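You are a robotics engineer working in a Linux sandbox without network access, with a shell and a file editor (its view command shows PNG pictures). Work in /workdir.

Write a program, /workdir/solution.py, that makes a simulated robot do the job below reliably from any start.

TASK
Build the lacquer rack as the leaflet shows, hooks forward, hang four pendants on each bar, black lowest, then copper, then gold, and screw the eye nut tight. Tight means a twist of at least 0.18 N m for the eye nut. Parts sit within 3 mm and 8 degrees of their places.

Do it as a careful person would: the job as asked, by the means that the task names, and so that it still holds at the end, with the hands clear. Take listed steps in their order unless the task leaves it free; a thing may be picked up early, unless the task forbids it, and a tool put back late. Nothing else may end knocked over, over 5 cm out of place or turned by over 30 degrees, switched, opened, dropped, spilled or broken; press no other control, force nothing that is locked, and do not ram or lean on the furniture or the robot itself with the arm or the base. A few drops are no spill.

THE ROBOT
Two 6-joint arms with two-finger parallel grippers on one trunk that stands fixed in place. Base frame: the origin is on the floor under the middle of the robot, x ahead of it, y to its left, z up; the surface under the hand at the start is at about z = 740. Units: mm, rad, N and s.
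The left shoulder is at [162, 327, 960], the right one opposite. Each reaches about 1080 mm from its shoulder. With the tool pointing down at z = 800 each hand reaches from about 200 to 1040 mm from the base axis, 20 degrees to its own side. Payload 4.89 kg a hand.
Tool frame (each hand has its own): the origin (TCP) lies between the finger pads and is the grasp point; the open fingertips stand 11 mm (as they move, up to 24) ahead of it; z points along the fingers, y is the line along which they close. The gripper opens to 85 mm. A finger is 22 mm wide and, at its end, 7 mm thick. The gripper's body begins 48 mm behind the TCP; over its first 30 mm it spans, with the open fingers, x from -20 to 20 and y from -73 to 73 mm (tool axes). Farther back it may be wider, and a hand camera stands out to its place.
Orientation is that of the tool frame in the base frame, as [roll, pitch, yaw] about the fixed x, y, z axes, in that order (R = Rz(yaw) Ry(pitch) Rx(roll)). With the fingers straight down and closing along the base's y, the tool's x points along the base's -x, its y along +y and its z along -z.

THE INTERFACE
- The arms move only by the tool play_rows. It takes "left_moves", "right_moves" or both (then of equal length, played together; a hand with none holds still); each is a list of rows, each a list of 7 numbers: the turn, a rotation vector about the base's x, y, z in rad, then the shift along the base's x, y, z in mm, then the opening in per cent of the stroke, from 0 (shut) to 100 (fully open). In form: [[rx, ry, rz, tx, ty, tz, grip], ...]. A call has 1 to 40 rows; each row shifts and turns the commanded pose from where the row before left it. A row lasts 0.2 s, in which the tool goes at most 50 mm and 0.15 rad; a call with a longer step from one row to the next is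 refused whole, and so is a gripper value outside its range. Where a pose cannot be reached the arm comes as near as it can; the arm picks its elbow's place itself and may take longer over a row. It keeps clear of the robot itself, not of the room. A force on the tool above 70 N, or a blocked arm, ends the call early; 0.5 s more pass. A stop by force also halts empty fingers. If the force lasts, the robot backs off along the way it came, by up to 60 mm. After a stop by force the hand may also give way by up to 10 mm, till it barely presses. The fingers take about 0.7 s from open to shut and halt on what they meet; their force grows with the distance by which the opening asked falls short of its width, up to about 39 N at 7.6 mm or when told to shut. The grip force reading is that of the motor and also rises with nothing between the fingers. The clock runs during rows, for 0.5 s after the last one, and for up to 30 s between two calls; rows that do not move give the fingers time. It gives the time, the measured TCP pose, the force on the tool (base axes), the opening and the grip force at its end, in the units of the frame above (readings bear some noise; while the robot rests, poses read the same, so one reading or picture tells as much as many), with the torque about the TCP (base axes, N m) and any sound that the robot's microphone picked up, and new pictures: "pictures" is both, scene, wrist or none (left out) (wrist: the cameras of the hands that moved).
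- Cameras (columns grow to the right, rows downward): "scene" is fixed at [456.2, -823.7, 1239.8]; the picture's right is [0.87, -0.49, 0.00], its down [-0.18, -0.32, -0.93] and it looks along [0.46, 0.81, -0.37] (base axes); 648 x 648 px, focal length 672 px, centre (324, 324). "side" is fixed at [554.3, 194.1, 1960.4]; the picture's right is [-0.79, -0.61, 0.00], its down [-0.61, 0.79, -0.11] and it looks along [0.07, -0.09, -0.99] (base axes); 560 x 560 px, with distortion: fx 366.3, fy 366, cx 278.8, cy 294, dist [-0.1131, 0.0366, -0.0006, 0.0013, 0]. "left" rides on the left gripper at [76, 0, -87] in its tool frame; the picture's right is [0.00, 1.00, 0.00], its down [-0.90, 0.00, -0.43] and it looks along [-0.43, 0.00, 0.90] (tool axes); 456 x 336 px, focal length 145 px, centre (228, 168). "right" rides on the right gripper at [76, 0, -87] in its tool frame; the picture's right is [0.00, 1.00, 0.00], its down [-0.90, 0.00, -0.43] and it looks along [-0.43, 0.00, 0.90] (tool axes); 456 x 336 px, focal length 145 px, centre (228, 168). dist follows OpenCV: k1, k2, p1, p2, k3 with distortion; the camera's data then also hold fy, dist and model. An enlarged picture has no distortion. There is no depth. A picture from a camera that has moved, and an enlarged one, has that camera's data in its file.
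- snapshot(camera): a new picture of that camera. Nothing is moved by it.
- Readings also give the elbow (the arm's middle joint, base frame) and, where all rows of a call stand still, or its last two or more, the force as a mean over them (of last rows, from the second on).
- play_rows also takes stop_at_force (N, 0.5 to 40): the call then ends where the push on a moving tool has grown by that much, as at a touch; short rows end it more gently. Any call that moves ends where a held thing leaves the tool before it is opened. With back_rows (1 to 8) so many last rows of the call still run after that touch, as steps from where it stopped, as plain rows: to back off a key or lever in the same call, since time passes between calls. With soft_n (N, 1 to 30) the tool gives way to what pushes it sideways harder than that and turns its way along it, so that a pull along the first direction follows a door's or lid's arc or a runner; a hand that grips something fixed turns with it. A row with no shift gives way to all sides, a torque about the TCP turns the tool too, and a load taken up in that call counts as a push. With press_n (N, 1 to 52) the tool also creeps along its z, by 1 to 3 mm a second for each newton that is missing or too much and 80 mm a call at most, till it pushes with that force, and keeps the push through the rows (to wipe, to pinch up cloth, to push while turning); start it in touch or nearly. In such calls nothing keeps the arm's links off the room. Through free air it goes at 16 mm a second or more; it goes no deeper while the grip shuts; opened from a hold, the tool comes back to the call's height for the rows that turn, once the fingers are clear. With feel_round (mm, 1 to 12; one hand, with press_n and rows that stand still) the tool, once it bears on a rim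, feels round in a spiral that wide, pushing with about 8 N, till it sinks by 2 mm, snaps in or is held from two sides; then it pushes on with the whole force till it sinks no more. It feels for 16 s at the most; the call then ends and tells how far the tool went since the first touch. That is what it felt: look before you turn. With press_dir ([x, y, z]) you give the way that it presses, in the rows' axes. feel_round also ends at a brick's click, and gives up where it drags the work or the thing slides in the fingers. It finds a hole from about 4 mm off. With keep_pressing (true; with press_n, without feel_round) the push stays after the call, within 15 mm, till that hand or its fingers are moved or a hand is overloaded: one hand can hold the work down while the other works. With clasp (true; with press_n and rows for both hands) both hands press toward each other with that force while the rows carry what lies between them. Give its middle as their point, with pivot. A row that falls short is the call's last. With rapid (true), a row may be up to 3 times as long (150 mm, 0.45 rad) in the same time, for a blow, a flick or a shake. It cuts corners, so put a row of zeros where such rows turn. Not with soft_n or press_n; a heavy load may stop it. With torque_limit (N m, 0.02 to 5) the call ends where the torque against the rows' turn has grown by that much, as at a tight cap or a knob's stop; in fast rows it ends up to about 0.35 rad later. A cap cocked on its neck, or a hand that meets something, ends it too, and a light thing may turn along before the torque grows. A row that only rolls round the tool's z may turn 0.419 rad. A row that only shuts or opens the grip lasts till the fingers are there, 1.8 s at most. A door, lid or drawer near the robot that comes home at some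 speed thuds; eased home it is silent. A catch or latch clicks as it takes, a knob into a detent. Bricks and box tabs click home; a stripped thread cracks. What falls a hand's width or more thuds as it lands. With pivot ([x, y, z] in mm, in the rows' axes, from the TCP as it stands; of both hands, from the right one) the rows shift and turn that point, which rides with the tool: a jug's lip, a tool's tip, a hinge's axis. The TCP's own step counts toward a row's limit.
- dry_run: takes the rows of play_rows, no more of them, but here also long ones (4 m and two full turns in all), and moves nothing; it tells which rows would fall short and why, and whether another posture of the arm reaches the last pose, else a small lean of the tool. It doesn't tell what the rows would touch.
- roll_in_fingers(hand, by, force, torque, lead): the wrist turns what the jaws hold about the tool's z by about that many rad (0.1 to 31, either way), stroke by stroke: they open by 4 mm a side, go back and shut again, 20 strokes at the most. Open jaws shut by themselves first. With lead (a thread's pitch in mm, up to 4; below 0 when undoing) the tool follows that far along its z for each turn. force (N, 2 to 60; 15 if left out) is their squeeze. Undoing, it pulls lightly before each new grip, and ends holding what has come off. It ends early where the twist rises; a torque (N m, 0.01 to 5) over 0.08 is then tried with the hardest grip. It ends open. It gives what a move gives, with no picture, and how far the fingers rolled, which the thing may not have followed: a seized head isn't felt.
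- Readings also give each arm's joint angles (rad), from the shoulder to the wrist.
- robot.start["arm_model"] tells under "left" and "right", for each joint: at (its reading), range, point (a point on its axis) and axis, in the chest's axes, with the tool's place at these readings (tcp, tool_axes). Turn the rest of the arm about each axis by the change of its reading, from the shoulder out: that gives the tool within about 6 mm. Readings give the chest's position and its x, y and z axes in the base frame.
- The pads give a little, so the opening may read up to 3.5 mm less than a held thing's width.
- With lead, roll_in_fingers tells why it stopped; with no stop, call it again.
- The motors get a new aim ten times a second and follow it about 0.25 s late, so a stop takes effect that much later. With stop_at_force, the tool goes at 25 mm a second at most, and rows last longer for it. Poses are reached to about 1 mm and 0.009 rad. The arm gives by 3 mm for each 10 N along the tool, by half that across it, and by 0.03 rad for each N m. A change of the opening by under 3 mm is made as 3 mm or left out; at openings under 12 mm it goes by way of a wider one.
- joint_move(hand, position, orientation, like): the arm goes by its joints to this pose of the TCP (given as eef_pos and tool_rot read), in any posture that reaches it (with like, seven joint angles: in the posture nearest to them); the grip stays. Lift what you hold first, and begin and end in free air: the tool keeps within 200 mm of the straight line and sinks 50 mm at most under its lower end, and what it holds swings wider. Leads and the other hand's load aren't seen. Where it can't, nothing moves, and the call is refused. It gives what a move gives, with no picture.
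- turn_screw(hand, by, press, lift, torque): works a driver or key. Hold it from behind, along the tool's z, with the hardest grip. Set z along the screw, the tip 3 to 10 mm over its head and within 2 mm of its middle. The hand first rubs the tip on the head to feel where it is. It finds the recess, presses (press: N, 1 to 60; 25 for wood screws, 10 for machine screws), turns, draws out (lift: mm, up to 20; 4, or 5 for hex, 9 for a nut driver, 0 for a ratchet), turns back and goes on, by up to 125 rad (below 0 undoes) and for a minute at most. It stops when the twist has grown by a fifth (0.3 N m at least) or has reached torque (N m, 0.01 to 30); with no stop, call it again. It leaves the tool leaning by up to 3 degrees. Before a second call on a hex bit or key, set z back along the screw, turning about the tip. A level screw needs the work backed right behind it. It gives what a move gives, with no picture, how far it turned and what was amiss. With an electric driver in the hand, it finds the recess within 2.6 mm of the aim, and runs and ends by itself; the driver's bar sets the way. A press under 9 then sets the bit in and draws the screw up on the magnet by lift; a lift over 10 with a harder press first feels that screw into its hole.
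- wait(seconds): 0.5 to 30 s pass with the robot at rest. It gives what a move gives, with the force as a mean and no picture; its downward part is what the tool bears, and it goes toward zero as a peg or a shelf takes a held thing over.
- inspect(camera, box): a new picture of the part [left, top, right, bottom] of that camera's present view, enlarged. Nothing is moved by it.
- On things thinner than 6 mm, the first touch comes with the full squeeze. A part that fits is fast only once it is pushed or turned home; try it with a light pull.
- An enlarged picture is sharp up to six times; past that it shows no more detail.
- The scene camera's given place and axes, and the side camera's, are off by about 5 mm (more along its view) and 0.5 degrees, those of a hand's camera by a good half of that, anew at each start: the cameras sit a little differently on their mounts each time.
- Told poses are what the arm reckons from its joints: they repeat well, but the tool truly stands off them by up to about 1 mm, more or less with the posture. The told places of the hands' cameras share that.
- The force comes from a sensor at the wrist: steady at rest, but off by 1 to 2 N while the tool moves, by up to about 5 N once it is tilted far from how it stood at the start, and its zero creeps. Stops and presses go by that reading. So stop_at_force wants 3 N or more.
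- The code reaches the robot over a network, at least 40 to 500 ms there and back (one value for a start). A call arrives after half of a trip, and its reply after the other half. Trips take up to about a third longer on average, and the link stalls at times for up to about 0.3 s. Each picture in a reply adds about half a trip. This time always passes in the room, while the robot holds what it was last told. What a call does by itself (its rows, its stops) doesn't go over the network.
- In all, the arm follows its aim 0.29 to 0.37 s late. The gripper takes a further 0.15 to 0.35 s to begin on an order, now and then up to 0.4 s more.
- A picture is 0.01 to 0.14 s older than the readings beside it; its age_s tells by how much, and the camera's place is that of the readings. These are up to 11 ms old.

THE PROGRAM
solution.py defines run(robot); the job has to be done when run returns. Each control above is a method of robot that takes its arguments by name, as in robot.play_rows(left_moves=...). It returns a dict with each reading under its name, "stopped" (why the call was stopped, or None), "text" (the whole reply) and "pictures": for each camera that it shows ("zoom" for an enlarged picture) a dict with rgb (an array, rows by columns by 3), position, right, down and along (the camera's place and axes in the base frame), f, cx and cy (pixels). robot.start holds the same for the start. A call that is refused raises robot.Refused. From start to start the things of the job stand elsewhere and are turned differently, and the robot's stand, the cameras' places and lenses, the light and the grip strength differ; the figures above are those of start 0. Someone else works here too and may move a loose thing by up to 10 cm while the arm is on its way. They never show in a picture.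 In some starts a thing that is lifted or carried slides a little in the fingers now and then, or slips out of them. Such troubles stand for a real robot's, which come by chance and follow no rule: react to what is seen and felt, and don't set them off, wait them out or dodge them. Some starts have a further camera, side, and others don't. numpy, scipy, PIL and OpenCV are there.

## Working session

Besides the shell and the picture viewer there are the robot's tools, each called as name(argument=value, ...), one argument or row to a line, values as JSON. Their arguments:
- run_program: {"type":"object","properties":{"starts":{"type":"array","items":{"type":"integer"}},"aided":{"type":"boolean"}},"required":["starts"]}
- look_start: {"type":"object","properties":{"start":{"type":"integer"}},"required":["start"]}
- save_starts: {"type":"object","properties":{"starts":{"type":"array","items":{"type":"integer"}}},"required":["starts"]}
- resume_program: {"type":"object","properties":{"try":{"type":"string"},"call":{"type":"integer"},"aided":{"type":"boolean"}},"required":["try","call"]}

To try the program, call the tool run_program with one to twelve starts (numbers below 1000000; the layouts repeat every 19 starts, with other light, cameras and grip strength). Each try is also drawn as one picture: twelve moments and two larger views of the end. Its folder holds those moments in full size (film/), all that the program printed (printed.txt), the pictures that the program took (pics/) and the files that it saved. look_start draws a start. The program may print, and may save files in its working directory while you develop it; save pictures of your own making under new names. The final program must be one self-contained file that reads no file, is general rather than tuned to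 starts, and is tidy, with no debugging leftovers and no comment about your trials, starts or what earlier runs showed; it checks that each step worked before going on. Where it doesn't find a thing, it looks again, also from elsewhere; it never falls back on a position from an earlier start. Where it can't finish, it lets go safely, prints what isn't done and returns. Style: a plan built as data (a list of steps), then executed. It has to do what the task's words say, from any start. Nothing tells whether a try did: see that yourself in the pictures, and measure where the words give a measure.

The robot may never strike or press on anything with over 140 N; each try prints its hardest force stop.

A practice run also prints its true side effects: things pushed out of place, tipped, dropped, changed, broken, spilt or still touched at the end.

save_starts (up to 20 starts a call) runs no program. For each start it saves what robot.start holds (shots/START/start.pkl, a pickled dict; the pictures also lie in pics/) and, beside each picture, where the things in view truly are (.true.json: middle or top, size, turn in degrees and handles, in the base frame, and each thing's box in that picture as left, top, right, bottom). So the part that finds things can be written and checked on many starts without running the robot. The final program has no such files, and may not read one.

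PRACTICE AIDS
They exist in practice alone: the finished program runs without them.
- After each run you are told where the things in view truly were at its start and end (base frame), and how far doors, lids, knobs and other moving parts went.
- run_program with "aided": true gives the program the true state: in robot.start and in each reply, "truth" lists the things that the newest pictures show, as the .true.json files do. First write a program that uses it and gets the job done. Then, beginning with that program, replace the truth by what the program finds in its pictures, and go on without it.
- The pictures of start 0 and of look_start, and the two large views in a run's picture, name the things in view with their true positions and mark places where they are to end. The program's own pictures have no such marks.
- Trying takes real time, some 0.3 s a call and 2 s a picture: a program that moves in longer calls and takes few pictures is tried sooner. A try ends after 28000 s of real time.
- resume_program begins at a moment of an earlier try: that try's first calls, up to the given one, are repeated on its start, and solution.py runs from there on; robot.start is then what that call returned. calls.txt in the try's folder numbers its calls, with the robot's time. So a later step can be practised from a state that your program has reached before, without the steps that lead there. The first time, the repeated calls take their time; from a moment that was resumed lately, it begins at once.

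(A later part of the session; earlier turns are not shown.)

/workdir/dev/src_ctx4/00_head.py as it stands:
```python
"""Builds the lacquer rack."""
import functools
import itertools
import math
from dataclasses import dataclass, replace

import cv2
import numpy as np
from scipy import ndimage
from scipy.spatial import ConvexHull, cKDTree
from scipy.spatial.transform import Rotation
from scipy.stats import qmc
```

```bash
cd /workdir; ls; ls dev dev/src dev/x dev/cache; wc -l dev/src/*.py
```

```text
dev
pics
runs
shots
solution.py
start0
dev:
S.pkl
build.sh
cache
cache_old
calfit.py
call.py
common.py
dry.py
mkworld.py
mock.py
mockall.sh
montage.py
pic.py
recs.py
rect.py
src
src_ctx4
t_search.py
t_world.py
v
vc.py
vlog.py
x

dev/cache:
V0.pkl
V1.pkl
V10.pkl
V11.pkl
V12.pkl
V13.pkl
V14.pkl
V15.pkl
V16.pkl
V17.pkl
V18.pkl
V2.pkl
V3.pkl
V4.pkl
V5.pkl
V6.pkl
V7.pkl
V8.pkl
V9.pkl
W0.pkl
W1.pkl
W10.pkl
W11.pkl
W12.pkl
W13.pkl
W14.pkl
W15.pkl
W16.pkl
W17.pkl
W18.pkl
W2.pkl
W3.pkl
W4.pkl
W5.pkl
W6.pkl
W7.pkl
W8.pkl
W9.pkl

dev/src:
00_head.py
10_geometry.py
20_shapes.py
30_camera.py
40_fit.py
45_survey.py
50_world.py
55_space.py
60_moves.py
70_arm.py
80_job.py

dev/x:
e1.py
e2.py
e3.py
e4.py
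e5.py
e6.py
e7.py
e8.py
lib.py
lib2.py
rec.py
survey_only.py
trace.py
   16 dev/src/00_head.py
  110 dev/src/10_geometry.py
  163 dev/src/20_shapes.py
  167 dev/src/30_camera.py
  112 dev/src/40_fit.py
  116 dev/src/45_survey.py
  149 dev/src/50_world.py
  148 dev/src/55_space.py
  226 dev/src/60_moves.py
   98 dev/src/70_arm.py
  431 dev/src/80_job.py
 1736 total
```

```bash
cd /workdir; cat dev/src/00_head.py dev/src/10_geometry.py dev/src/20_shapes.py dev/src/30_camera.py
```

```text
"""Builds the lacquer rack."""
import collections
import contextlib
import functools
import heapq
import itertools
import math
from dataclasses import dataclass, replace

import cv2
import numpy as np
from scipy import ndimage
from scipy.spatial import ConvexHull, cKDTree
from scipy.spatial.transform import Rotation
from scipy.stats import qmc

# ---------------------------------------------------------------- geometry

TABLE = 740.0
X, Y, Z = np.eye(3)
HANDS = ("left", "right")
SIDE = {"left": 1.0, "right": -1.0}
OTHER = {"left": "right", "right": "left"}


def vec(*values):
    return np.array(values, float)


def unit(v):
    return v / np.linalg.norm(v, axis=-1, keepdims=True)


def turn(axis, degrees):
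    return Rotation.from_rotvec(np.radians(degrees) * unit(np.asarray(axis, float))).as_matrix()


def angle(a, b):
    """The angle between two directions, in degrees."""
    return float(np.degrees(np.arccos(np.clip(unit(a) @ unit(b), -1, 1))))


def heading(v):
    return float(np.degrees(np.arctan2(v[1], v[0])))


def wrap(degrees):
    return (degrees + 180) % 360 - 180


def tool(yaw=0.0, lean=0.0, roll=0.0):
    """Fingers down and leaning towards the heading `yaw`; with no roll the camera is underneath."""
    return turn(Z, yaw) @ turn(Y, -lean) @ np.diag([-1.0, 1.0, -1.0]) @ turn(Z, roll)


class Pose:
    """A rigid frame. `a @ b` chains two frames and `a @ points` maps points out of the frame."""

    def __init__(self, p=(0, 0, 0), R=None):
        self.p = np.array(p, float)
        self.R = np.eye(3) if R is None else np.array(R, float)

    def __matmul__(self, other):
        if isinstance(other, Pose):
            return Pose(self.p + self.R @ other.p, self.R @ other.R)
        return np.asarray(other, float) @ self.R.T + self.p

    def __add__(self, shift):
        return Pose(self.p + shift, self.R)

    def inverse(self):
        return Pose(-self.R.T @ self.p, self.R.T)

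    def nudged(self, step):
        """Shifted by step[:3] and turned by the rotation vector step[3:], both in outer axes."""
        return Pose(self.p + step[:3], Rotation.from_rotvec(step[3:]).as_matrix() @ self.R)

    def step_to(self, other):
        return np.r_[other.p - self.p, Rotation.from_matrix(other.R @ self.R.T).as_rotvec()]


def flat(x, y, yaw=0.0, z=TABLE):
    return Pose((x, y, z), turn(Z, yaw))


# ---------------------------------------------------------------- the arms

UPPER_ARM, FOREARM, WRIST_SIDE, WRIST_STEP, HAND_LENGTH = 425.0, 392.0, 134.0, 100.0, 242.1
ARM_BASE = {hand: vec(60, 420 * SIDE[hand], 960) for hand in HANDS}
TRUNK_FRONT, TRUNK_SIDE = 150.0, 330.0
JOINT_LOW = vec(-2.85, -1.55, 0.22, -1.05, 0.35, -2.95)
JOINT_HIGH = vec(2.85, 1.85, 2.75, 4.65, 2.79, 2.95)


def arm_posture(hand, pose, slack=0.0):
    """Joint angles and the places of elbow and wrist joints for a tool pose, or None out of reach."""
    mirror = vec(1, -SIDE[hand], 1)
    base = ARM_BASE["right"]
    along, across = pose.R[:, 2] * mirror, pose.R[:, 0] * mirror
    wrist = pose.p * mirror - HAND_LENGTH * along - base
    radius = math.hypot(wrist[0], wrist[1])
    if radius < 2 * WRIST_SIDE:
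        return None
    q1 = math.atan2(wrist[1], wrist[0]) - math.asin(WRIST_SIDE / radius)
    out, side = vec(math.cos(q1), math.sin(q1), 0), vec(-math.sin(q1), math.cos(q1), 0)
    q5 = math.acos(min(1, max(-1, along @ side)))
    pitch = math.atan2(-along @ out, -along[2])
    step = math.cos(pitch) * out - math.sin(pitch) * Z
    knee = wrist - WRIST_STEP * step
    far, high = knee @ out, knee[2]
    bend = (far ** 2 + high ** 2 - UPPER_ARM ** 2 - FOREARM ** 2) / (2 * UPPER_ARM * FOREARM)
    if abs(bend) > 1:
        return None
    q3 = math.acos(bend)
    q2 = math.atan2(far, high) - math.atan2(FOREARM * math.sin(q3), UPPER_ARM + FOREARM * bend)
    q6 = math.atan2(np.cross(step, along) @ across, -step @ across)
    joints = vec(q1, q2, q3, q2 + q3 - pitch, q5, q6)
    if (joints < JOINT_LOW - slack).any() or (joints > JOINT_HIGH + slack).any():
        return None
    elbow = UPPER_ARM * (math.sin(q2) * out + math.cos(q2) * Z)
    return joints, (np.array([elbow, knee - WRIST_SIDE * side, knee, wrist]) + base) * mirror


def fingertip(gap):
    """How far the fingertips stand ahead of the TCP at an opening."""
    return math.sqrt(57.1 ** 2 - (gap / 2 - 4.9) ** 2) - 32.3


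# ---------------------------------------------------------------- shapes

def box(xs, ys, zs):
    return np.array([(x, y, z) for x in xs for y in ys for z in zs], float)


def circle(radius, z=0.0, count=20):
    a = np.arange(count) * 2 * np.pi / count
    return np.c_[radius * np.cos(a), radius * np.sin(a), np.full(count, z)]


def turned(*profile):
    """A body of revolution about z from (radius, height) pairs."""
    return np.vstack([circle(radius, z) for radius, z in profile])


class Piece:
    """A convex body, given by its corners."""

    def __init__(self, corners):
        hull = ConvexHull(corners)
        self.corners = corners[hull.vertices]
        self.faces = corners[hull.simplices]
        self.planes = np.unique(hull.equations.round(4), axis=0)
        # Each edge, with the planes of the two faces that meet in it.
        face, corner = np.nonzero(hull.neighbors > np.arange(len(hull.neighbors))[:, None])
        self.edges = corners[hull.simplices[face[:, None], (corner[:, None] + (1, 2)) % 3]]
        self.sides = hull.equations[np.c_[face, hull.neighbors[face, corner]]]
        self.middle = (self.corners.min(0) + self.corners.max(0)) / 2
        self.radius = np.linalg.norm(self.corners - self.middle, axis=1).max()

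    def distance(self, points):
        """A lower bound of each point's distance from the body, below zero inside it."""
        return (points @ self.planes[:, :3].T + self.planes[:, 3]).max(-1)

    def crosses(self, eye, points, reach):
        """Whether the lines from `eye` to `reach` times as far as each point pass through the body."""
        slope = (points - eye) @ self.planes[:, :3].T
        meet = -(self.planes[:, :3] @ eye + self.planes[:, 3]) / np.where(slope == 0, 1e-12, slope)
        enter = np.where(slope < 0, meet, 0).max(1)
        leave = np.where(slope >= 0, meet, reach).min(1)
        return enter < np.minimum(leave, reach)

    def contour(self, eye):
        """The edges that bound the body as seen from `eye`."""
        facing = self.sides @ np.r_[eye, 1] > 0
        return self.edges[facing[:, 0] != facing[:, 1]]

    def skin(self, spacing):
        points = []
        for face in self.faces:
            n = int(np.linalg.norm(face - face[[1, 2, 0]], axis=1).max() / spacing * 1.5) + 1
            i, j = np.triu_indices(n + 1)
            points.append(np.c_[i, j - i, n - j] / n @ face)
        return np.vstack(points)


def thin_out(points, spacing):
    return points[np.unique(np.round(points / spacing).astype(int), axis=0, return_index=True)[1]]


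class Shape:
    """Convex pieces of one colour, further pieces of other colours, and the rims of through holes."""

    def __init__(self, coloured, other=(), holes=()):
        self.coloured = [Piece(c) for c in coloured]
        self.pieces = self.coloured + [Piece(c) for c in other]
        self.holes = holes
        self.corners = np.vstack([piece.corners for piece in self.pieces])
        self.low = np.array([piece.corners.min(0) for piece in self.pieces])
        self.high = np.array([piece.corners.max(0) for piece in self.pieces])

    def distance(self, points, limit=20.0):
        """A lower bound of the distance to the nearest of the points, told up to a limit."""
        points = points[((points > self.low.min(0) - limit) & (points < self.high.max(0) + limit)).all(1)]
        for piece, low, high in zip(self.pieces, self.low, self.high):
            if limit <= 0 or not len(points):
                break
            near = points[((points > low - limit) & (points < high + limit)).all(1)]
            if len(near):
                limit = min(limit, piece.distance(near).min())
        return limit

    def skin(self):
        return thin_out(np.vstack([piece.skin(3.0) for piece in self.pieces]), 3.0)

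    def hides(self, pose, eye, points, reach=1.0):
        back = pose.inverse()
        eye, points = back @ eye, back @ points
        rays, hidden = unit(points - eye), np.zeros(len(points), bool)
        for piece in self.pieces:
            to_middle = piece.middle - eye
            near = to_middle @ to_middle - (rays @ to_middle) ** 2 < piece.radius ** 2
            if near.any():
                hidden[near] |= piece.crosses(eye, points[near], reach)
        return hidden


# Every part's frame has x forward and z up, as the part sits in the finished rack.
PLATE_TOP, POST_TOP, STUD_TOP = 16.0, 224.0, 238.0
SLEEVE_LENGTH, HUB_HEIGHT = 54.0, 16.0
HOOKS = (-37.5, 37.5, -112.5, 112.5)   # in an order that keeps a bar balanced
HOOK_LINE = ((4, 10), (10, 10), (20, 2), (34, 14))
PENDANT_RADIUS, EYE_HEIGHT = 25.0, 8.0
HUNG = vec(19.8, 0, -10)
SLOTS = np.arange(-90.0, 91, 36)
SLOT_HEIGHT = 30.0
NUT_RADIUS, RING_RADIUS, RING_WIRE, RING_HEIGHT = 13.0, 13.5, 2.65, 28.8


def hook_pieces():
    return [np.vstack([box([x], (y - 2.5, y + 2.5), (z - 1.2, z + 1.2)) for x, z in ends])
            for y in HOOKS for ends in zip(HOOK_LINE, HOOK_LINE[1:])]


def ring_pieces():
    wire = circle(RING_WIRE, count=10) + (0, RING_RADIUS, 0)
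    cuts = [wire @ turn(X, a).T + RING_HEIGHT * Z for a in np.arange(-60, 241, 25)]
    return [np.vstack(pair) for pair in zip(cuts, cuts[1:])]


DISC = turned((PENDANT_RADIUS - 0.4, -1.5), (PENDANT_RADIUS - 0.4, 1.5))[:, [2, 0, 1]]
EYE = (circle(1.0, count=12) * (6.6, 8.0, 0))[:, [2, 0, 1]] + EYE_HEIGHT * Z
PLATE = box((-30, 80), (-80, 80), (0.5, PLATE_TOP - 0.5))
STAND = box((-106, 106), (-30, 30), (0, 20))
POST = [np.vstack([box((-4, 4), (-8, 8), (PLATE_TOP, POST_TOP - 7)), box((-3, 3), (-3, 3), [POST_TOP])]),
        turned((3, POST_TOP), (3, STUD_TOP))]
SHAPES = {
    "foot": Shape([PLATE], POST),
    "post": Shape(POST),
    "sleeve": Shape([turned((13, 0), (13, SLEEVE_LENGTH))]),
    "bar": Shape([box((-4, 4), (-122.5, 122.5), (2, 14)), box((-11, 11), (-14, 14), (0, HUB_HEIGHT))], hook_pieces()),
    "pendant": Shape([DISC], holes=[EYE]),
    "nut": Shape([turned((NUT_RADIUS, 0), (NUT_RADIUS, 13.3), (9.5, 17))] + ring_pieces()),
    "stand": Shape([STAND]),
    "stocked stand": Shape([STAND], [DISC + (x, 0, SLOT_HEIGHT) for x in SLOTS]),
}


@functools.lru_cache(maxsize=None)
def hand_shape(gap):
    """The gripper with its camera at an opening, in the tool frame."""
    inner, tip = gap / 2, fingertip(gap)
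    elbow_y, elbow_z = np.interp(gap, (0, 85), (55.5, 62.0)), np.interp(gap, (0, 42, 85), (-64.0, -75.0, -88.0))
    finger = [
        np.vstack([box((-11, 11), (inner, inner + 7), (tip - 37.5, tip - 3)), box((-8, 8), (inner, inner + 7), [tip])]),
        np.vstack([box((-8, 8), (inner + 7, inner + 10), [tip - 5]), box((-13.5, 13.5), (inner + 2, inner + 15), [tip - 34])]),
        np.vstack([box((-13.5, 13.5), (inner + 2, inner + 15), [tip - 34]),
                   box((-13.5, 13.5), (inner + 2, inner + 32), (tip - 47, tip - 56))]),
        np.vstack([box((-19.5, 19.5), (inner + 2, inner + 14), (tip - 39, tip - 50)), box((-19.5, 19.5), (7, 20), (-72, -84))]),
        np.vstack([box((-13.5, 13.5), (inner + 20, inner + 32), (tip - 47, tip - 56)),
                   box((-13.5, 13.5), (elbow_y - 7, elbow_y + 7), (elbow_z - 7, elbow_z + 7))]),
        np.vstack([box((-13.5, 13.5), (elbow_y - 7, elbow_y + 7), (elbow_z - 7, elbow_z + 7)),
                   box((-13.5, 13.5), (24, 37), (-77, -91))]),
    ]
    body = [np.vstack([box((-14, 14), (-15, 15), [-48]), box((-30, 30), (-38, 38), (-76, -103))]),
            turned((38.5, -100), (40, -150)),
            box((-56, -30), (-16, 16), (-121, -82))]
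    camera = [box((-14, 14), (-15, 15), (-30, -1)) @ turn(Y, -25.5).T + (76, 0, -87), box((30, 90), (-15, 15), (-128, -106))]
    return Shape(finger + [c * (1, -1, 1) for c in finger] + body, camera)


# ---------------------------------------------------------------- the hand cameras

PICTURE_SIZE, FOCAL_LENGTH = vec(456, 336), 145.2
NOMINAL_MOUNT = Pose((76.3, 0, -87.1), unit(np.array([[0, 1, 0], [-0.9028, 0, -0.43], [-0.43, 0, 0.9028]])).T)
MOUNT_SPREAD = vec(2.5, 2.5, 2.5, 0.005, 0.005, 0.005)
# Stretches of the open gripper's outline as its camera sees it (one side, tool frame).
GRIPPER_OUTLINE = np.array([
    [[10.9, 42.47, 7.6], [11.1, 48.11, 7.67]], [[-2.65, 41.91, 9.1], [8.22, 41.66, 8.53]],
    [[-9.09, 41.95, -24.59], [-8.3, 41.57, 3.71]], [[14.12, 46.82, 1.45], [14.15, 46.82, -3.68]],
    [[10.46, 53.24, -8.19], [10.51, 53.27, -24.43]], [[19.78, 16.54, -64.41], [19.57, 29.49, -49.26]],
    [[14.17, 7.9, -50.71], [14.03, 13.88, -50.64]], [[14.05, 1.67, -52.2], [14.21, 6.58, -50.96]],
    [[12.5, 16.03, -52.54], [12.85, 18.78, -54.21]], [[12.7, 19.44, -54.58], [12.44, 21.42, -56.4]]])

RED, YELLOW, LIGHT = range(3)
# A colour is a product of ramps (channel, value that counts for nothing, value that counts in full).
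COLOURS = {
    "wood": [(RED, -0.09, -0.05), (RED, 0.10, 0.06), (YELLOW, -0.17, -0.11), (YELLOW, 0.17, 0.11), (LIGHT, -0.9, -0.6)],
    "green": [(RED, -0.2, -0.5), (YELLOW, -0.35, -0.15)],
    "slate": [(RED, -0.08, -0.17), (RED, -0.5, -0.38), (YELLOW, -0.18, -0.32), (YELLOW, -0.75, -0.55), (LIGHT, 0.15, -0.1)],
    "white": [(RED, -0.38, -0.28), (YELLOW, -0.08, -0.22), (YELLOW, -0.65, -0.48), (LIGHT, -0.8, -0.3)],
    "steel": [(RED, -0.5, -0.38), (RED, 0.0, -0.08), (YELLOW, -0.05, -0.18)],
    "gold": [(RED, -0.25, -0.12), (RED, 0.3, 0.17), (YELLOW, 0.08, 0.3)],
    "copper": [(RED, 0.12, 0.3)],
    "black": [(LIGHT, -0.75, -1.15), (RED, 0.25, 0.12), (YELLOW, 0.2, 0.05)],
    "brown": [(RED, -0.06, 0.02), (YELLOW, -0.35, -0.2), (LIGHT, -0.3, -0.6)],
}


def sample(image, pixels):
    """The image between its pixels; `pixels` has any shape that ends in (column, row)."""
    spots = pixels.reshape(-1, 2).astype(np.float32)
    rows = np.resize(spots, (len(spots) // 1024 + 1, 1024, 2))
    values = cv2.remap(image, rows, None, cv2.INTER_LINEAR, borderMode=cv2.BORDER_REPLICATE)
    return values.reshape(-1, *image.shape[2:])[:len(spots)].reshape(*pixels.shape[:-1], *image.shape[2:])


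def ramp(value, low, high):
    return np.clip((value - low) / (high - low), 0, 1)


@functools.lru_cache(maxsize=None)
def scatter(dimensions, count):
    """Evenly spread points in a ball of radius 2.5, the first at its middle."""
    points = qmc.Halton(dimensions, scramble=False).random(count * 2 ** max(dimensions - 2, 1)) * 2 - 1
    return 2.5 * np.vstack([np.zeros(dimensions), points[np.linalg.norm(points, axis=1) < 1][:count]])


def log_colours(rgb):
    """Redness, yellowness and brightness, as logarithms."""
    red, green, blue = np.log(np.moveaxis(rgb, -1, 0) + 5)
    return np.stack([red - green, green - blue, (red + green + blue) / 3], -1)


class View:
    """One picture of a hand camera, with the camera's frame and the hand that stands in its way."""

    def __init__(self, picture, camera, hand_pose=None, gap=85, bench=None):
        self.rgb = cv2.GaussianBlur(picture["rgb"].astype(np.float32), (0, 0), 0.6)
        self.focal = picture["f"]
        self.centre = vec(picture["cx"], picture["cy"]) - 0.5
        self.camera, self.hand_pose, self.hand, self.bench = camera, hand_pose, hand_shape(round(gap)), bench
        self.masks = {}

    def project(self, points):
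        local = (points - self.camera.p) @ self.camera.R
        return local[..., :2] / np.maximum(local[..., 2:], 1e-3) * self.focal + self.centre

    def frames(self, pixels, border=1.0):
        return ((pixels >= border) & (pixels <= PICTURE_SIZE - 1 - border)).all(-1)

    def behind_hand(self, points):
        back = self.hand_pose.inverse()
        eye, points = back @ self.camera.p, back @ points
        return np.any([piece.crosses(eye, points, 0.99) for piece in self.hand.coloured], 0)

    def tint(self):
        """Each pixel's colour against that of the bare bench."""
        colours = log_colours(self.rgb) - self.bench.astype(np.float32)
        glare = self.rgb[..., :2] > 243
        colours[..., :2] = np.where(glare & (self.rgb[..., 2:] < 225), np.maximum(colours[..., :2], 0), colours[..., :2])
        wood = (np.abs(colours) < (0.06, 0.12, 0.8)).all(-1)
        if wood.mean() > 0.1:
            colours[..., 2] -= np.median(colours[wood, 2])
        return colours

    def likeness(self, colour):
        """How much each pixel looks like a colour, from 0 to 1."""
        if colour not in self.masks:
            mask = np.ones(self.rgb.shape[:2], np.float32)
            for channel, none, full in COLOURS[colour]:
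                mask *= ramp(self.tint[..., channel], none, full)
            self.masks[colour] = mask
        return self.masks[colour]

    def silhouette(self, bodies, grow):
        """A mask of convex bodies, each given by its corners, grown by some pixels."""
        mask = np.zeros(self.rgb.shape[:2], np.float32)
        for corners in bodies:
            if ((corners - self.camera.p) @ self.camera.R[:, 2]).min() > 1:
                pixels = np.clip(self.project(corners), -9000, 9000)
                cv2.fillConvexPoly(mask, cv2.convexHull(pixels.round().astype(np.int32)), 1.0)
        return cv2.dilate(mask, np.ones((2 * grow + 1, 2 * grow + 1), np.uint8))

    def depths(self, points):
        """For each pixel, the distance of the farthest of some points near it, or zero."""
        pixels, picture = self.project(points), np.zeros(self.rgb.shape[:2], np.float32)
        inside = self.frames(pixels)
        np.maximum.at(picture, tuple(np.rint(pixels[inside]).astype(int).T[::-1]), np.linalg.norm(points[inside] - self.camera.p, axis=1))
        return cv2.dilate(picture, np.ones((9, 9), np.uint8))

    def hand_mask(self):
        return self.silhouette([self.hand_pose @ piece.corners for piece in self.hand.coloured], 2)

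    def shows(self, points):
        """Pixels of far points, and whether each is in the picture and clear of the hand."""
        pixels = self.project(points)
        return pixels, self.frames(pixels) & (sample(self.hand_mask, pixels) < 0.5)


def calibrate_mount(picture):
    """The camera's place on the hand, from the outline of the open gripper, and the share of it that was seen."""
    points, tangents = [], []
    for mirror in (1, -1):
        for a, b in GRIPPER_OUTLINE * (1, mirror, 1):
            n = max(3, int(np.linalg.norm(b - a) / 1.5))
            points.append(a + (np.arange(n)[:, None] + 0.5) / n * (b - a))
            tangents.append(np.tile(unit(b - a) * mirror, (n, 1)))
    points, tangents = np.vstack(points), np.vstack(tangents)
    view = View(picture, NOMINAL_MOUNT)
    grey = view.rgb.mean(2)
    normals = unit(view.project(points + 0.01 * tangents) - view.project(points))[:, ::-1] * (1, -1)

    def project(offset):
        """The outline's pixels; the seventh number widens it, as blur and exposure do."""
        view.camera = NOMINAL_MOUNT.nudged(offset[:6] * MOUNT_SPREAD)
        return view.project(points) + 0.3 * offset[6] * normals

    def contrast(offset, width):
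        pixels = project(offset)
        outside, inside = sample(grey, pixels + width * normals), sample(grey, pixels - width * normals)
        return np.minimum((outside - inside) / (outside + inside + 20), 0.35).mean()

    offset = np.zeros(7)
    for spread, width in ((1.3, 7), (0.3, 3)):
        trials = offset + spread * scatter(3, 1200) @ np.eye(3, 7)
        offset = max(trials, key=lambda trial: contrast(trial, width))
    for reach in (6, 4, 2.5, 2, 1.5):
        pixels = project(offset)
        steps = np.arange(-reach - 1, reach + 1.01, 0.25)
        profile = sample(grey, pixels[:, None] + steps[:, None] * normals[:, None])
        rise, steps = profile[:, 8:] - profile[:, :-8], steps[4:-4]
        strength = rise / (profile[:, 8:] + profile[:, :-8] + 20)
        rise = rise * (np.abs(steps - steps[strength.argmax(1), None]) <= 1.51)
        peak = np.maximum(rise - rise.max(1, keepdims=True) / 2, 0)
        edges = pixels + normals * (peak @ steps / (peak.sum(1) + 1e-9))[:, None]
        trust = ramp(strength.max(1), 0.05, 0.18)
        for _ in range(4):
            miss, *others = [((project(offset + d) - edges) * normals).sum(1) for d in 1e-3 * np.eye(8, 7, -1)]
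            slopes = (np.array(others) - miss).T / 1e-3
            weights = trust / (1 + (3 * miss / reach) ** 2) ** 2 * (2 / reach) ** 2
            offset = offset - np.linalg.solve(slopes.T @ (slopes * weights[:, None]) + np.eye(7),
                                              slopes.T @ (weights * miss) + offset)
    return NOMINAL_MOUNT.nudged(offset[:6] * MOUNT_SPREAD), float(np.mean(trust * (np.abs(miss) < 1)))
```

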